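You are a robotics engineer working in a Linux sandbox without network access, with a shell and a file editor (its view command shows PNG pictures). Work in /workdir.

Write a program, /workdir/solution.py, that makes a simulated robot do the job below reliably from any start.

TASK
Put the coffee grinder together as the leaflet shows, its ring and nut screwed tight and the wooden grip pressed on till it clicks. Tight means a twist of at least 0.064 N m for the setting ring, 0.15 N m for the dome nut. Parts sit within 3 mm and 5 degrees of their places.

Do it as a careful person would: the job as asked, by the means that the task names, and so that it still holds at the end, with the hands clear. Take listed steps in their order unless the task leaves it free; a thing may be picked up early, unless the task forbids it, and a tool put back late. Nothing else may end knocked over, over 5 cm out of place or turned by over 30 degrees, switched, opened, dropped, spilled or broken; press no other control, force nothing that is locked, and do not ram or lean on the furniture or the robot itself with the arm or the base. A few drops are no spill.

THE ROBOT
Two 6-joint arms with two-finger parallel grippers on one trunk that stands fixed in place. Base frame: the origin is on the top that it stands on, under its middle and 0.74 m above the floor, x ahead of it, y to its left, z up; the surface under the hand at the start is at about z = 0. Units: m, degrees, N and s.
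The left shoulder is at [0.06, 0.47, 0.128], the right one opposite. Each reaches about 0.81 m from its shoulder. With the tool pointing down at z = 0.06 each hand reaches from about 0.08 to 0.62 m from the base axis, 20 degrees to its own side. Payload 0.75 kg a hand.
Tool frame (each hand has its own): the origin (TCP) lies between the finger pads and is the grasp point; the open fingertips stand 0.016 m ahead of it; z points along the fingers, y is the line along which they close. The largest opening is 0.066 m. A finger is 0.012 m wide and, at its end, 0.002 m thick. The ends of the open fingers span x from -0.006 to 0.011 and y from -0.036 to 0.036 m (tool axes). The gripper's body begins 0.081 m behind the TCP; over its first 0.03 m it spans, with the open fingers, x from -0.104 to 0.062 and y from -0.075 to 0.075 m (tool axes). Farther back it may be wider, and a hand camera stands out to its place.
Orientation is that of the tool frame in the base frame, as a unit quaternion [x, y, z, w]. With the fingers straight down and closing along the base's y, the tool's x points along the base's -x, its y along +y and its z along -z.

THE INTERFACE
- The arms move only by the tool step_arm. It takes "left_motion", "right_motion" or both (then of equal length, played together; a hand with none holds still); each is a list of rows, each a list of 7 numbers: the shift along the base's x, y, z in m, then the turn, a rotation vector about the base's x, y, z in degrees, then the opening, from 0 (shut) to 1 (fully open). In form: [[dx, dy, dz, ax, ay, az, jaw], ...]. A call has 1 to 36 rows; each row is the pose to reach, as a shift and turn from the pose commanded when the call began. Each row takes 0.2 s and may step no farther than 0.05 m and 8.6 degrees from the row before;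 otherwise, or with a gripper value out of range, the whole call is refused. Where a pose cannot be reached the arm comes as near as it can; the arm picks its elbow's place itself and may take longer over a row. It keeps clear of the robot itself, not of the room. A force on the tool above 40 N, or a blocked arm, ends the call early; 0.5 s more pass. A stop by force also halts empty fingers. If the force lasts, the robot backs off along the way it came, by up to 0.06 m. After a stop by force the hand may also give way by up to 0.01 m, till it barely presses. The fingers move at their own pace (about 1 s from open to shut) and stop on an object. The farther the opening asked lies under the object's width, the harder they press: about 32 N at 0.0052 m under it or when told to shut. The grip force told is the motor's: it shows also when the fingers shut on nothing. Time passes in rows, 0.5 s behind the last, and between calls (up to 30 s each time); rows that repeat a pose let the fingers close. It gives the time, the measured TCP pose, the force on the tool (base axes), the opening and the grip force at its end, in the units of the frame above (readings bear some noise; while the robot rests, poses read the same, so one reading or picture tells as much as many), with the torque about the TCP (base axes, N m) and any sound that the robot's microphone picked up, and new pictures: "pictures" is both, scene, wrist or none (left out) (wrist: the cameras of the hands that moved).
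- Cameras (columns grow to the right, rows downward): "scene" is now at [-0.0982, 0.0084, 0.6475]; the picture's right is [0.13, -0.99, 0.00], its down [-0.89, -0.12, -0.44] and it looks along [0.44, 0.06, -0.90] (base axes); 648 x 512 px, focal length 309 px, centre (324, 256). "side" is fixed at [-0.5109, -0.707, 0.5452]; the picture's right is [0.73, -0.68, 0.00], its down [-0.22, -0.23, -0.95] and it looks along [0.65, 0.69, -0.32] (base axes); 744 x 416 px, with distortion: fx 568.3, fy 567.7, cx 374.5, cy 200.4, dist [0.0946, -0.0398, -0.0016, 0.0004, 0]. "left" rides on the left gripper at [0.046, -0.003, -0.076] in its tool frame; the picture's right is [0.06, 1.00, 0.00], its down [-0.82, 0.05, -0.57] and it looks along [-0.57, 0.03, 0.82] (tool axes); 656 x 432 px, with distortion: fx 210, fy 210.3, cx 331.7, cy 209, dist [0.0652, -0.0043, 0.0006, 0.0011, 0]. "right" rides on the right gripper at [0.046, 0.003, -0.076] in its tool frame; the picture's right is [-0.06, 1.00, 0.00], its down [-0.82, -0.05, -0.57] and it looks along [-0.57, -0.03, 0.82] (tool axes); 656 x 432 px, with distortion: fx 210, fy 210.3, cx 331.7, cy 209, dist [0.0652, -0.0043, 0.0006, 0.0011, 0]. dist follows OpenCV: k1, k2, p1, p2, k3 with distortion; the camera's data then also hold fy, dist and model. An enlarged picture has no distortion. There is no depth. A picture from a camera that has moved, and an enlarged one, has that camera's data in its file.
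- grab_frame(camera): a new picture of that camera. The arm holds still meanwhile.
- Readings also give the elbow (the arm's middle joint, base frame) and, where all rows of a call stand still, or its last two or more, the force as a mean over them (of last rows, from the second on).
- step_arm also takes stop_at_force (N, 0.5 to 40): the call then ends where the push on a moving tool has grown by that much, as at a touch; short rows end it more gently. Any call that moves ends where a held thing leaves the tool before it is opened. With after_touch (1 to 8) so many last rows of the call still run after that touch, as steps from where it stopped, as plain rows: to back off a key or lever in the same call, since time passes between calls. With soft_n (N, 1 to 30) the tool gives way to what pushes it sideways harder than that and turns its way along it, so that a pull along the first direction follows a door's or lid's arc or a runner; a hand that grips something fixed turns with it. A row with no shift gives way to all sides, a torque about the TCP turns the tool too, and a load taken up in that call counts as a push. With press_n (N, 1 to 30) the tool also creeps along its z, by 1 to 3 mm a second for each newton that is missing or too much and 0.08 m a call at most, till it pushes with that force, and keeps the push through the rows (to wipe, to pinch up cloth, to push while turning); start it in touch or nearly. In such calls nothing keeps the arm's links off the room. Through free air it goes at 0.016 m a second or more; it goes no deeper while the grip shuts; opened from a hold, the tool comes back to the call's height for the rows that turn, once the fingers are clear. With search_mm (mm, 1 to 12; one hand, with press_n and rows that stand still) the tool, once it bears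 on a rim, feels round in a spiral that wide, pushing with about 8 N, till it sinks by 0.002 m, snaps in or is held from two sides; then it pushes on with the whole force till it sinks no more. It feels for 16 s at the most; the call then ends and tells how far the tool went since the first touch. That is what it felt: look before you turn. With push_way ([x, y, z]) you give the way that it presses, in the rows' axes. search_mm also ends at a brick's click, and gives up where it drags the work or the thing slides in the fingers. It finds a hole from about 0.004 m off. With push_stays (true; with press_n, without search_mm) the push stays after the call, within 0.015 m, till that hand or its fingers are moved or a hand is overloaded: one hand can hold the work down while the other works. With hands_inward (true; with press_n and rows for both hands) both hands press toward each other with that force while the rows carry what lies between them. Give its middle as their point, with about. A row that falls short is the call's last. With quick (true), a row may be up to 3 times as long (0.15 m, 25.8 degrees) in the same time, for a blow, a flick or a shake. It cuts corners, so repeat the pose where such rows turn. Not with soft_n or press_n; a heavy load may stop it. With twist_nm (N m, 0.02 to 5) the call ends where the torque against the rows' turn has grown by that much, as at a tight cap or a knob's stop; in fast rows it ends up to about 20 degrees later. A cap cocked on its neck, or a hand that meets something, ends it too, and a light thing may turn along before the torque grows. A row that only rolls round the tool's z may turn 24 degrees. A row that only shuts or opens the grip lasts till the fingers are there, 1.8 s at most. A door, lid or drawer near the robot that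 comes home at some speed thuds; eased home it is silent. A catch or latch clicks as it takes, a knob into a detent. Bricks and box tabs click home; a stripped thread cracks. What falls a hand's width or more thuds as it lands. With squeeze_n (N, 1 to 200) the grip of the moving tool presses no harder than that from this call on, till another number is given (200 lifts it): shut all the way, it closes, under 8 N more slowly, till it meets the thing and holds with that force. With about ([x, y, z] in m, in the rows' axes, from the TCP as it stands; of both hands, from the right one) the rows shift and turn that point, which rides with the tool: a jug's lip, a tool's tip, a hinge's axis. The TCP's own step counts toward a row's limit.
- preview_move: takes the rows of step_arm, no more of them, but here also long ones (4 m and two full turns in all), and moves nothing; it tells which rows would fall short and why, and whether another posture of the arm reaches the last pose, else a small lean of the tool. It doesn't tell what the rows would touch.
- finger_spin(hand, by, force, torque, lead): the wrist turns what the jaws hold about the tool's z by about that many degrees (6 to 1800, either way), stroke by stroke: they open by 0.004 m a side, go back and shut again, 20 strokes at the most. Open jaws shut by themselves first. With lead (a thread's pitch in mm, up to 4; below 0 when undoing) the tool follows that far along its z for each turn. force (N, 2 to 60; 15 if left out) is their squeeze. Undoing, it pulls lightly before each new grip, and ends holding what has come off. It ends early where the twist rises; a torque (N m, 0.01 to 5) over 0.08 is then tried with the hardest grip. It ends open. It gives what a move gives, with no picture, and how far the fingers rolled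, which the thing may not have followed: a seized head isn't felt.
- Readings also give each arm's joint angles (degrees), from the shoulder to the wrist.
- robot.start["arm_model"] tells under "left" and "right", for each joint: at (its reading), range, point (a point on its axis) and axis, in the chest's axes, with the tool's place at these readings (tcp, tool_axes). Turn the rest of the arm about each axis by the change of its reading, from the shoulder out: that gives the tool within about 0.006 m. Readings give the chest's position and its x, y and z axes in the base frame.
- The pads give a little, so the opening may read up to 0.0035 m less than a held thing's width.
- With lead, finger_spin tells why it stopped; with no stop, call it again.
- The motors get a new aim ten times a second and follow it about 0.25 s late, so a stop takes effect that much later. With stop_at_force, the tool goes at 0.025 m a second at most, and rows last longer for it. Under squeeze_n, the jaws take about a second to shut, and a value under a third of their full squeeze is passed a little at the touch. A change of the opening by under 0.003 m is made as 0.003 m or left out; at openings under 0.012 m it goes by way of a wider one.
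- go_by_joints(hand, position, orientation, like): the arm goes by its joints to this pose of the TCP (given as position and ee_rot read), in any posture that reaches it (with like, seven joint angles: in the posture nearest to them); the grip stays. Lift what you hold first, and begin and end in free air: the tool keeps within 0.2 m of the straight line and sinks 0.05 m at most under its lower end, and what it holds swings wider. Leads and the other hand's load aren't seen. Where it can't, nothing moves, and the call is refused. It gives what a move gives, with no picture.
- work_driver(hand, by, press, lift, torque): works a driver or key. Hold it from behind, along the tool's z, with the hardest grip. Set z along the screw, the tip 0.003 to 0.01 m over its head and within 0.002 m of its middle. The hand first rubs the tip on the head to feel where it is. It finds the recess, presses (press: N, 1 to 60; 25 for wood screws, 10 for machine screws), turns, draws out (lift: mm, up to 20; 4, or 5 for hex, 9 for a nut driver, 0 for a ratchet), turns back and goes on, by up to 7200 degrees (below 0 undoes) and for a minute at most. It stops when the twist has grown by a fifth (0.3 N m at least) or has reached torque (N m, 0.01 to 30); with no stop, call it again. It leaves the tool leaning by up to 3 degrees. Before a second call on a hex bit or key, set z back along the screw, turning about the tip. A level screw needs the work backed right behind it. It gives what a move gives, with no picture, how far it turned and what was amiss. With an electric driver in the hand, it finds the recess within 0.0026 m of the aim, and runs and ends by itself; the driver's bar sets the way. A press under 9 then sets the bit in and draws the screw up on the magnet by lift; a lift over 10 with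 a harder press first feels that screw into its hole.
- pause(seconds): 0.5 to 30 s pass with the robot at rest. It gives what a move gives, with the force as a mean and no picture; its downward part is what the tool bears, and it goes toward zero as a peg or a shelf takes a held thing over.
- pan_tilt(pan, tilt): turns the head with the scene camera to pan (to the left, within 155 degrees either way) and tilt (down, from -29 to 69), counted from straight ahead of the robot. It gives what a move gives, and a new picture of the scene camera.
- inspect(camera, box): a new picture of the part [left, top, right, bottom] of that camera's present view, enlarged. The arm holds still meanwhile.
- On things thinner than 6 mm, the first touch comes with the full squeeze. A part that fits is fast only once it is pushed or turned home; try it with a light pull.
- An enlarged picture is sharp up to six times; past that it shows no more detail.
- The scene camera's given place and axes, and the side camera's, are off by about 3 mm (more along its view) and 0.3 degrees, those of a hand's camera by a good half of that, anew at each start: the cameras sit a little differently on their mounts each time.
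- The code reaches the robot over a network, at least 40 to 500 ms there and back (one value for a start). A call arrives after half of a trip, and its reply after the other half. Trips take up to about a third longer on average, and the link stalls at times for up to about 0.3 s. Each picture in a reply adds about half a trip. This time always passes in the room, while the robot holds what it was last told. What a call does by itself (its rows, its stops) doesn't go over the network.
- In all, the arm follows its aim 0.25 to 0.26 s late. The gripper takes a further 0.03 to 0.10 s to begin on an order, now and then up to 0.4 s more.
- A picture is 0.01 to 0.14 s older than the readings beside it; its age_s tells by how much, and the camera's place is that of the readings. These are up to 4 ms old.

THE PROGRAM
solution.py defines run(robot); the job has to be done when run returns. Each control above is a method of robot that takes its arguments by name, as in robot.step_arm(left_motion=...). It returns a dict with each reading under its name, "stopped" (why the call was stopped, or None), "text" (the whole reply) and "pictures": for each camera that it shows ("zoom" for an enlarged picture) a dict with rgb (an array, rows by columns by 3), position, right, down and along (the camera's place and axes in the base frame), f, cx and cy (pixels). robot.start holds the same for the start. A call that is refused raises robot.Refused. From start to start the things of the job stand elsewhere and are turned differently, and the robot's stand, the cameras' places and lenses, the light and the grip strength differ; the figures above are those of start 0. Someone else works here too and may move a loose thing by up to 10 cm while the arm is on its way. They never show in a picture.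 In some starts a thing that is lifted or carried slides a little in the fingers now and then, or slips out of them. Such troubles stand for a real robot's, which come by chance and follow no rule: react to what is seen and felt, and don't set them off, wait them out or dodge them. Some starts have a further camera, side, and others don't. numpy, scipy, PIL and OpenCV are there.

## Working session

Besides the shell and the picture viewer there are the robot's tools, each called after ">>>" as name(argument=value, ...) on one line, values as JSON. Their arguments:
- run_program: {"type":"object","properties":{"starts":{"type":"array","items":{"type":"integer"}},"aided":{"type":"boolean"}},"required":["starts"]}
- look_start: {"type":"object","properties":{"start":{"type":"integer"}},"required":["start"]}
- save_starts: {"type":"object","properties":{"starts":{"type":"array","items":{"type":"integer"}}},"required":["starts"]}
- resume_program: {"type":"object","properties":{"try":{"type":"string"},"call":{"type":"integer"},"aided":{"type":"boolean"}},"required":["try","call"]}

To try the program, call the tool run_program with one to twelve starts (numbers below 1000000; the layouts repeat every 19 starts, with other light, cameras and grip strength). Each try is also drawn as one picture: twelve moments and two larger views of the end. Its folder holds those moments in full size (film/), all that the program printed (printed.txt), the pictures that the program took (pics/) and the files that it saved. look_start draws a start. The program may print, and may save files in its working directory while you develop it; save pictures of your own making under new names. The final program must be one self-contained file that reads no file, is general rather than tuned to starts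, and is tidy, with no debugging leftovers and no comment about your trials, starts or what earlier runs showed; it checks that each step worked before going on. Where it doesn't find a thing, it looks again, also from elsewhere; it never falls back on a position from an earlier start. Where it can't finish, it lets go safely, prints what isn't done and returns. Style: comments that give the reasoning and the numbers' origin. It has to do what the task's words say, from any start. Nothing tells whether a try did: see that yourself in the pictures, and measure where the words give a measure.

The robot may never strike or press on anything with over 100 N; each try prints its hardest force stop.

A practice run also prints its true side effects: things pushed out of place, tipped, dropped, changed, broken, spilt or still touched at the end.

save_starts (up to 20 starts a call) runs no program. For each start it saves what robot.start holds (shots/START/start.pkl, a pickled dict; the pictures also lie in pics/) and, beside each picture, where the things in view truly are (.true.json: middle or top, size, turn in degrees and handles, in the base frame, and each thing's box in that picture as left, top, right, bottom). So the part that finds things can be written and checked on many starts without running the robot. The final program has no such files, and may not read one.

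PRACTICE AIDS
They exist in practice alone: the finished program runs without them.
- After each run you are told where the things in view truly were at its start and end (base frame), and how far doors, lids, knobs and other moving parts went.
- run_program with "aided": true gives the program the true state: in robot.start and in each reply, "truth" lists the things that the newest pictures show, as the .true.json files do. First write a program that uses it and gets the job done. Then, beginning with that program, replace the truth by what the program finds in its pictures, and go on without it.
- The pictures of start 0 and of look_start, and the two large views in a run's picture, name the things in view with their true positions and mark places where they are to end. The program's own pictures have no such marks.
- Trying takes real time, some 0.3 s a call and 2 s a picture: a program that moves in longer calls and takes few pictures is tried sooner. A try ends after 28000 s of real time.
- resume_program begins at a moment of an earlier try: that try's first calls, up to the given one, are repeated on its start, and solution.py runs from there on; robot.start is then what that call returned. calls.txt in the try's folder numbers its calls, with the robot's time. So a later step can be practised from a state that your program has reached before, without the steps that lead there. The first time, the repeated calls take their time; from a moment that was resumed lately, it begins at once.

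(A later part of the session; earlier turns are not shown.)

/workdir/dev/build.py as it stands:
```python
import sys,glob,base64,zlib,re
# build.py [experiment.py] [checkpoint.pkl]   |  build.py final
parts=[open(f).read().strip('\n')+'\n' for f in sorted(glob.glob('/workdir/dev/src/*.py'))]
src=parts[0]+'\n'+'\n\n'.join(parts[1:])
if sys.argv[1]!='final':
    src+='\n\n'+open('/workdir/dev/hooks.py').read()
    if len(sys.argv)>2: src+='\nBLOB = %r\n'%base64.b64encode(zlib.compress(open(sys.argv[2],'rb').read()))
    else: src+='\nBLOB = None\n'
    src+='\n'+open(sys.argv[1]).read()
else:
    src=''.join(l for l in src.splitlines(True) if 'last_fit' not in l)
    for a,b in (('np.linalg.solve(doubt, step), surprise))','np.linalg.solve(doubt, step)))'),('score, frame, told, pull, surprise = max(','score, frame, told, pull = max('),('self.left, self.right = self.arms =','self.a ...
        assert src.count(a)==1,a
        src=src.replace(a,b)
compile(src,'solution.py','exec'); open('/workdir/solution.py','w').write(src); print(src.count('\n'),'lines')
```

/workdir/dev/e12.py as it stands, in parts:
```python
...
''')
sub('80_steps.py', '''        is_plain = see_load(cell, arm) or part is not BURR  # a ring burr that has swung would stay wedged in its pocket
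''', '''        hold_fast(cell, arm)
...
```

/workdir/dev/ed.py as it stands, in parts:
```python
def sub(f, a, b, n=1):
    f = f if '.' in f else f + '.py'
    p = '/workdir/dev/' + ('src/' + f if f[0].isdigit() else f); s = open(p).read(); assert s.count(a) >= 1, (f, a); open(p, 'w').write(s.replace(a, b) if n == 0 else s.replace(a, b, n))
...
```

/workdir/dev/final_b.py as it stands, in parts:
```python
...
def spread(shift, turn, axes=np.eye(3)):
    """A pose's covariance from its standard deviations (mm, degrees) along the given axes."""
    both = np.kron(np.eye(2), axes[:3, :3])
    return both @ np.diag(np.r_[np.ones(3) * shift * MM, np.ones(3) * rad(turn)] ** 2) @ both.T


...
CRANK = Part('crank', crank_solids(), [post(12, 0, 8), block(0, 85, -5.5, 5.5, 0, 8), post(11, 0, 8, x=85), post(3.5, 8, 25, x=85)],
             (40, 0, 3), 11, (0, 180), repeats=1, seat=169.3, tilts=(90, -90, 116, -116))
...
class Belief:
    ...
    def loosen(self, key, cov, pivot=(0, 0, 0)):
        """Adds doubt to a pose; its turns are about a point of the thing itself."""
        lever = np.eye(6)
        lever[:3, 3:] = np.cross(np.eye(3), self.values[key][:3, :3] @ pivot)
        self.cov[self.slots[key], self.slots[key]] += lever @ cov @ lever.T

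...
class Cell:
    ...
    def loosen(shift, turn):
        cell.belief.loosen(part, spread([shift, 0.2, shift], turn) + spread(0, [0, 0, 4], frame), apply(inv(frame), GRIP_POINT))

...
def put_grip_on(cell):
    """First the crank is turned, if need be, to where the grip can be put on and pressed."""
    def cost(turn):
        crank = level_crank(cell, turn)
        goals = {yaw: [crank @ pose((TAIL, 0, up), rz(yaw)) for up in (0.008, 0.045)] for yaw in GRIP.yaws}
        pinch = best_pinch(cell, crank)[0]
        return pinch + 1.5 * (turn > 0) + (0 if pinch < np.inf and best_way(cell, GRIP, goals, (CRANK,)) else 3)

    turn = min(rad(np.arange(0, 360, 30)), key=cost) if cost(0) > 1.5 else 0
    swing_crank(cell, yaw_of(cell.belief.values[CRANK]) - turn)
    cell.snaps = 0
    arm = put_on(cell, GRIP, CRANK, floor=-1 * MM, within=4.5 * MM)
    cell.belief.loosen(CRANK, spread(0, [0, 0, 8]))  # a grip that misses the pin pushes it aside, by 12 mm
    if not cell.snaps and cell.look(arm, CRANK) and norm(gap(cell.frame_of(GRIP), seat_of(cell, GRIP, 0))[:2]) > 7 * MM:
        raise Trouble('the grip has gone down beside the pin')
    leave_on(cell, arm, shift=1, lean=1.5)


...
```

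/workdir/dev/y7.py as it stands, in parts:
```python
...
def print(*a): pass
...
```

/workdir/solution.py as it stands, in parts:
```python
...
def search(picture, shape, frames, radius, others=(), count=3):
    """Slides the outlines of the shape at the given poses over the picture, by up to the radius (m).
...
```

View /workdir/pics/g203.png

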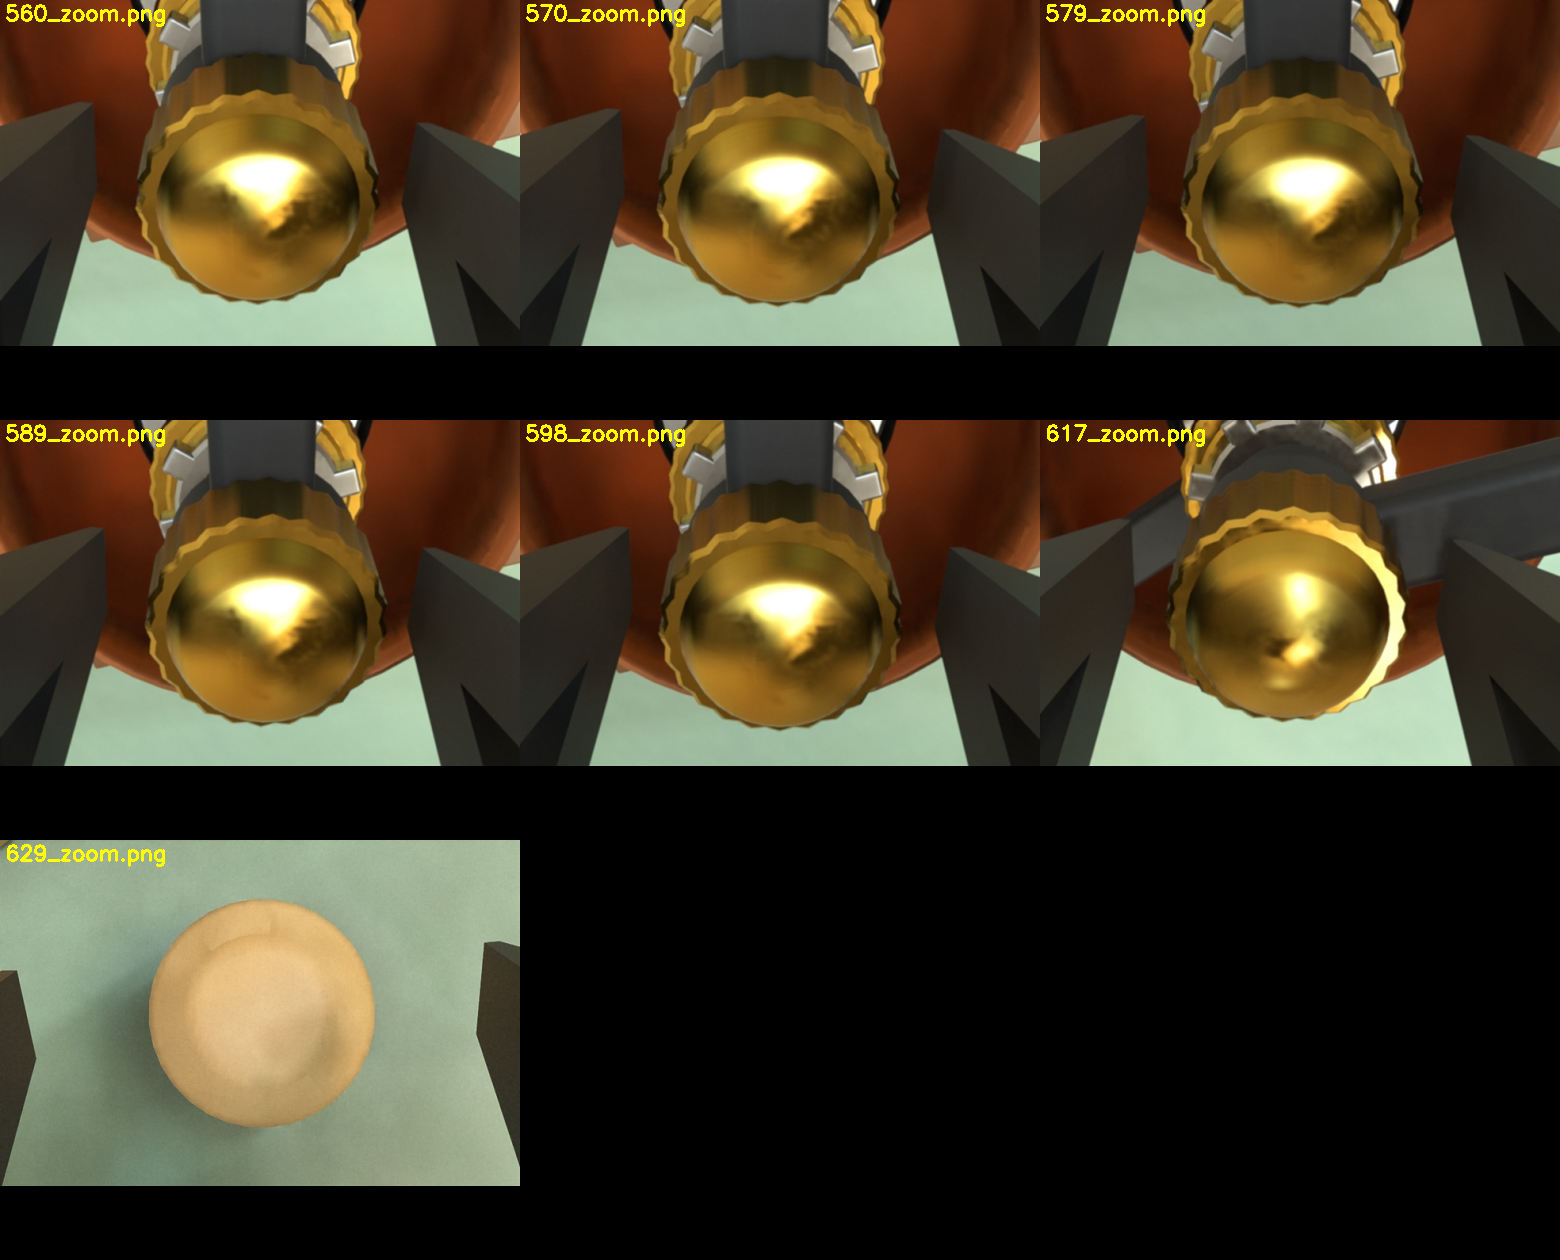

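```bash
cd /workdir; python3 - <<'E'
import cv2, numpy as np, glob, os
ims=[]
fs=sorted(glob.glob('runs/039_start203/pics/*.png'), key=lambda f:int(os.path.basename(f).split('_')[0]))
fs=[f for f in fs if 630<=int(os.path.basename(f).split('_')[0])<=700][:9]
for f in fs:
    im=cv2.imread(f)
    s=min(520/im.shape[1],420/im.shape[0]); im=cv2.resize(im,None,fx=s,fy=s,interpolation=cv2.INTER_AREA)
    c=np.zeros((420,520,3),np.uint8); c[:im.shape[0],:im.shape[1]]=im; cv2.putText(c,os.path.basename(f),(5,20),0,0.7,(0,255,255),2); ims.append(c)
while len(ims)<9: ims.append(np.zeros((420,520,3),np.uint8))
cv2.imwrite('pics/g203.png',np.vstack([np.hstack(ims[i:i+3]) for i in (0,3,6)]))
E
```

```text
(no output)
```

View /workdir/pics/g203.png

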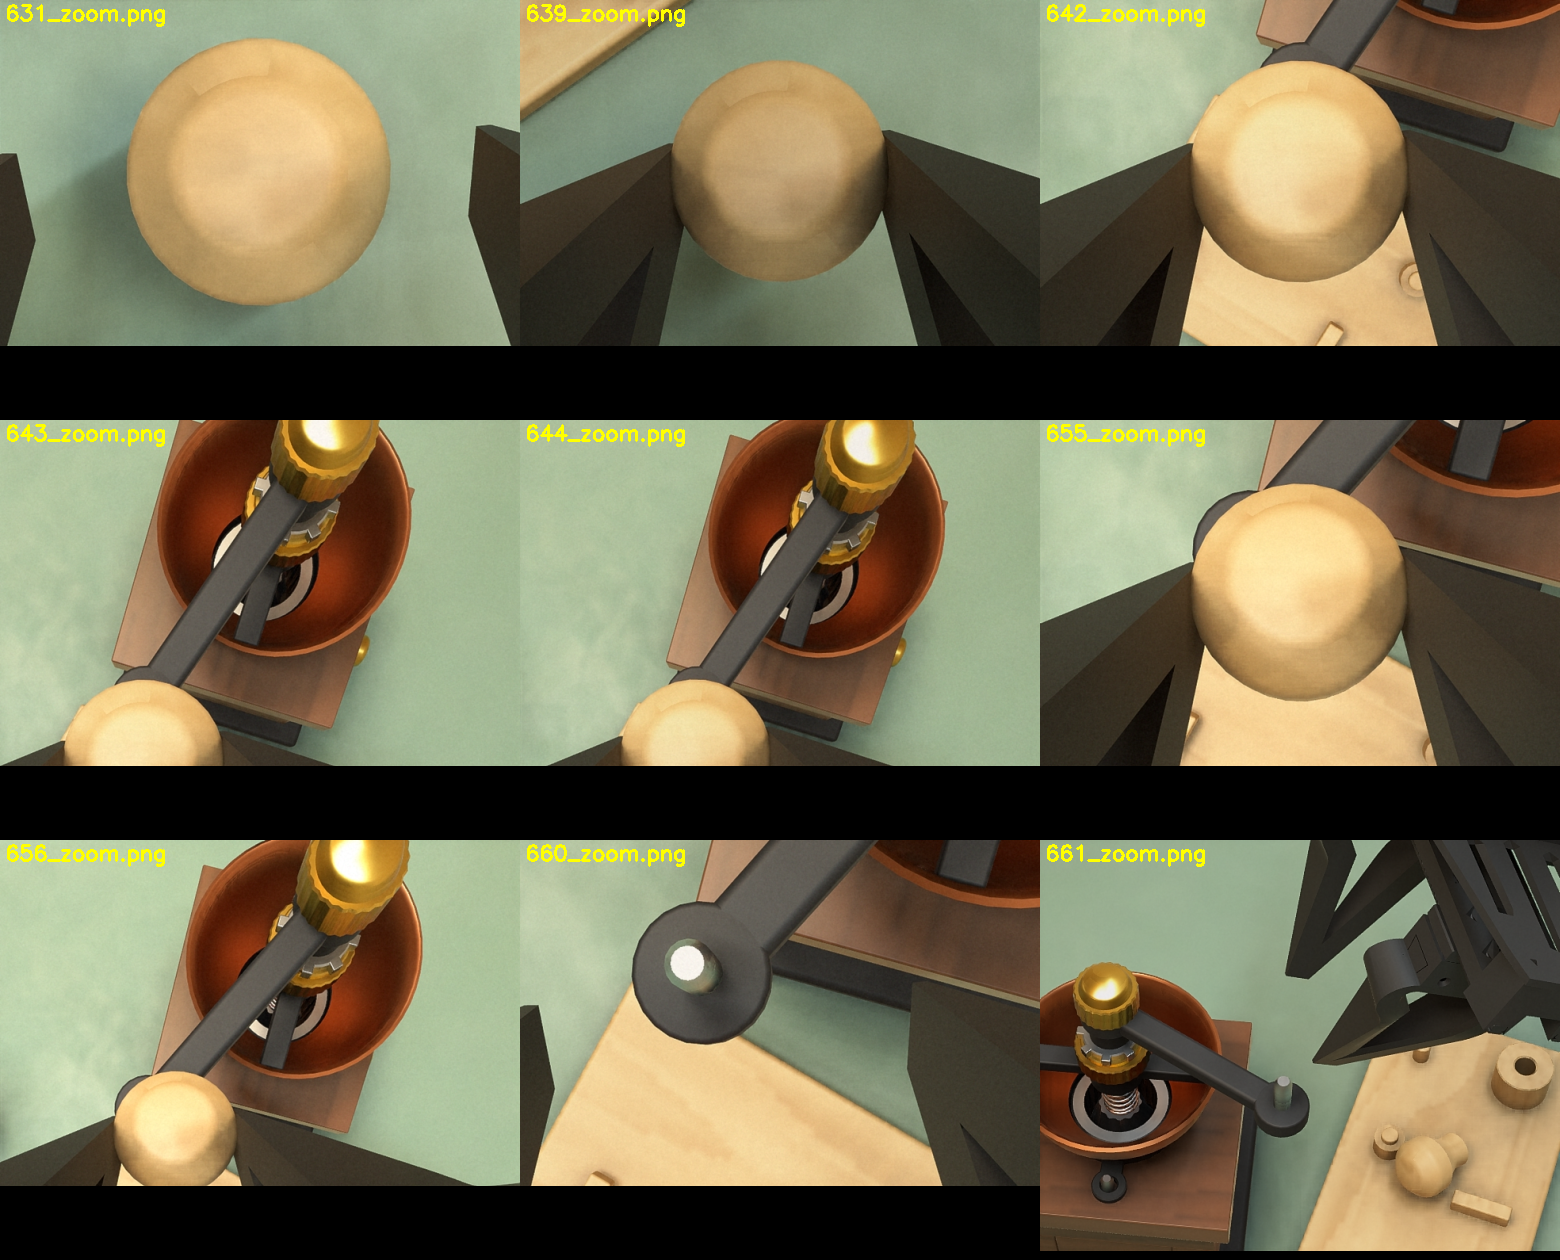

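```bash
cd /workdir/dev; cat ed.py; python3 - <<'E'
from ed import *
sub('80_steps.py', "cell.belief.loosen(CRANK, spread(0, [0, 0, 8]))  # a grip that misses the pin pushes it aside, by 12 mm",
    "cell.belief.loosen(CRANK, spread([0.8, 0.8, 0.3], [0, 0, 8]))  # a grip that misses the pin pushes it aside, by 12 mm")
E
python3 build.py final; cd ..; diff solution.py dev/final_b.py; grep -n "    def loosen" -A14 solution.py; grep -n "^def spread" -A10 solution.py; sed -n 1,45p solution.py
```

```text
def sub(f, a, b, n=1):
    f = f if '.' in f else f + '.py'
    p = '/workdir/dev/' + ('src/' + f if f[0].isdigit() else f); s = open(p).read(); assert s.count(a) >= 1, (f, a); open(p, 'w').write(s.replace(a, b) if n == 0 else s.replace(a, b, n))
def cut(f, start, end, new):
    f = f if '.' in f else f + '.py'
    p = '/workdir/dev/' + ('src/' + f if f[0].isdigit() else f); s = open(p).read(); i = s.index(start); j = s.index(end, i + 1) if end else len(s); open(p, 'w').write(s[:i] + new + s[j:])
2673 lines
2555c2555
<     cell.belief.loosen(CRANK, spread([0.8, 0.8, 0.3], [0, 0, 8]))  # a grip that misses the pin pushes it aside, by 12 mm
---
>     cell.belief.loosen(CRANK, spread(0, [0, 0, 8]))  # a grip that misses the pin pushes it aside, by 12 mm
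568:    def loosen(self, key, cov, pivot=(0, 0, 0)):
569-        """Adds doubt to a pose; its turns are about a point of the thing itself."""
570-        lever = np.eye(6)
571-        lever[:3, 3:] = np.cross(np.eye(3), self.values[key][:3, :3] @ pivot)
572-        self.cov[self.slots[key], self.slots[key]] += lever @ cov @ lever.T
573-
574-    @staticmethod
575-    def moved(value, step):
576-        return nudged(value, step) if value.ndim == 2 else value + step
577-
578-    def linear(self, function):
579-        """The pose that the function makes of the values, and how it changes with them."""
580-        values = Noting(self.values)
581-        frame, slope = function(values), np.zeros((6, len(self.cov)))
582-        for key in values.read:
--
1327:    def loosen(shift, turn):
1328-        cell.belief.loosen(part, spread([shift, 0.2, shift], turn) + spread(0, [0, 0, 4], frame), apply(inv(frame), GRIP_POINT))
1329-
1330-    def swung(angle):
1331-        return pose(GRIP_POINT, ry(angle)) @ pose(-GRIP_POINT) @ frame
1332-
1333-    def merit(angle):
1334-        with cell.supposing(part, swung(angle)):
1335-            return cell.fit(arm, picture, part, np.inf)[0] - 0.1 * bool(angle)
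1336-
1337-    part, frame = arm.load, cell.belief.values[arm.load]
1338-    loosen(1.3, [0.7, 2.5, 1.5])
1339-    if cell.look(arm, part, least=max(part.shows - 0.05, 0.4)):
1340-        return True
1341-    loosen(3, [1, 7, 6])
325:def spread(shift, turn, axes=np.eye(3)):
326-    """A pose's covariance from its standard deviations (mm, degrees) along the given axes."""
327-    both = np.kron(np.eye(2), axes[:3, :3])
328-    return both @ np.diag(np.r_[np.ones(3) * shift * MM, np.ones(3) * rad(turn)] ** 2) @ both.T
329-
330-
331-def search(picture, shape, frames, radius, others=(), count=3):
332-    """Slides the outlines of the shape at the given poses over the picture, by up to the radius (m).
333-    Gives the best places as (score, pose)."""
334-    found = []
335-    for frame in frames:
"""Puts a hand coffee grinder together with two arms.

The arms lie millimetres and degrees from where their motors say, and the parts fit within a millimetre. So the
program trusts no reading by itself: it fits a model of each part in enlarged pictures, and one filter keeps what is
known of the parts, the cameras and the arms' errors. Each part is taken, seen in the fingers, seen over its seat,
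put on, and seen there before the next step begins. After trouble it looks at everything again and begins the step anew.

Lengths are in metres and angles in radians, unless a name or comment says otherwise.
"""

import collections
import contextlib
import copy
import functools
import itertools

import numpy as np
import cv2
from scipy.spatial.transform import Rotation

rad, deg, norm = np.radians, np.degrees, np.linalg.norm
MM = 0.001
UP = np.array([0.0, 0.0, 1.0])


# ---------------------------------------------------------------------------------------------
# Poses, as 4 x 4 matrices
# ---------------------------------------------------------------------------------------------

def rot(vector):
    return cv2.Rodrigues(np.asarray(vector, float))[0]


def rotvec(matrix):
    sine = np.array([matrix[2, 1] - matrix[1, 2], matrix[0, 2] - matrix[2, 0], matrix[1, 0] - matrix[0, 1]]) / 2
    if np.trace(matrix[:3, :3]) > 2.999:  # the filter asks for very many tiny turns
        return sine
    return Rotation.from_matrix(matrix[:3, :3]).as_rotvec()


def pose(position=(0, 0, 0), axes=None):
    out = np.eye(4)
    out[:3, 3] = position
    if axes is not None:
        out[:3, :3] = axes
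```

```bash
cd /workdir; python3 - <<'E'
import tokenize, re
src=open('solution.py').read()
import io
for t in tokenize.generate_tokens(io.StringIO(src).readline):
    if t.type==tokenize.COMMENT or (t.type==tokenize.STRING and t.string.startswith('"""')):
        if re.search(r'\b(trial|tried|earlier|debug|TODO|starts?|runs?|once|observed|seen in|batch|layout)\b', t.string, re.I):
            print(t.start[0], t.string[:230].replace('\n',' '))
E
grep -n "open(\|pickle\|truth\|import " solution.py; grep -n "print(" solution.py
```

```text
1 """Puts a hand coffee grinder together with two arms.  The arms lie millimetres and degrees from where their motors say, and the parts fit within a millimetre. So the program trusts no reading by itself: it fits a model of each pa
124 """A turned solid; the profile of (radius, z) runs outward, up and back in."""
257 """For eight directions, where an edge runs that way, spread by a pixel. The mean of the         surroundings is taken off, so that print and wood grain don't fit everything."""
1303 # should the part be needed again, another grasp is tried first
1956 # The work place. Both hands have to reach the grinder, and the drawer needs a free run.
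1974 """The things that the body would sweep between two poses, that would stand in the drawer's run,     or that would be too near the grinder to be taken later."""
11:import collections
12:import contextlib
13:import copy
14:import functools
15:import itertools
17:import numpy as np
18:import cv2
19:from scipy.spatial.transform import Rotation
1401:def footprint(blocks, frame=np.eye(4)):
1414:    return {None: footprint(np.r_[ROBOT_BLOCKS, cell.clutter])} | {part: footprint(part.blocks, cell.frame_of(part)) for part in loose}
2653:            print(f'Trouble: {trouble}.')
2668:        print('The grinder is put together.')
2673:        print('Not done:', ', '.join(step[0] for step in left_to_do))
```

```bash
cd /workdir; cp solution.py dev/final_c.py; python3 -c "import solution" && (cd dev; python3 unused.py | grep -v undefined); md5sum solution.py
```

```text
unused top []
384f6d8e13911c49fa50713d71f1225e  solution.py
```

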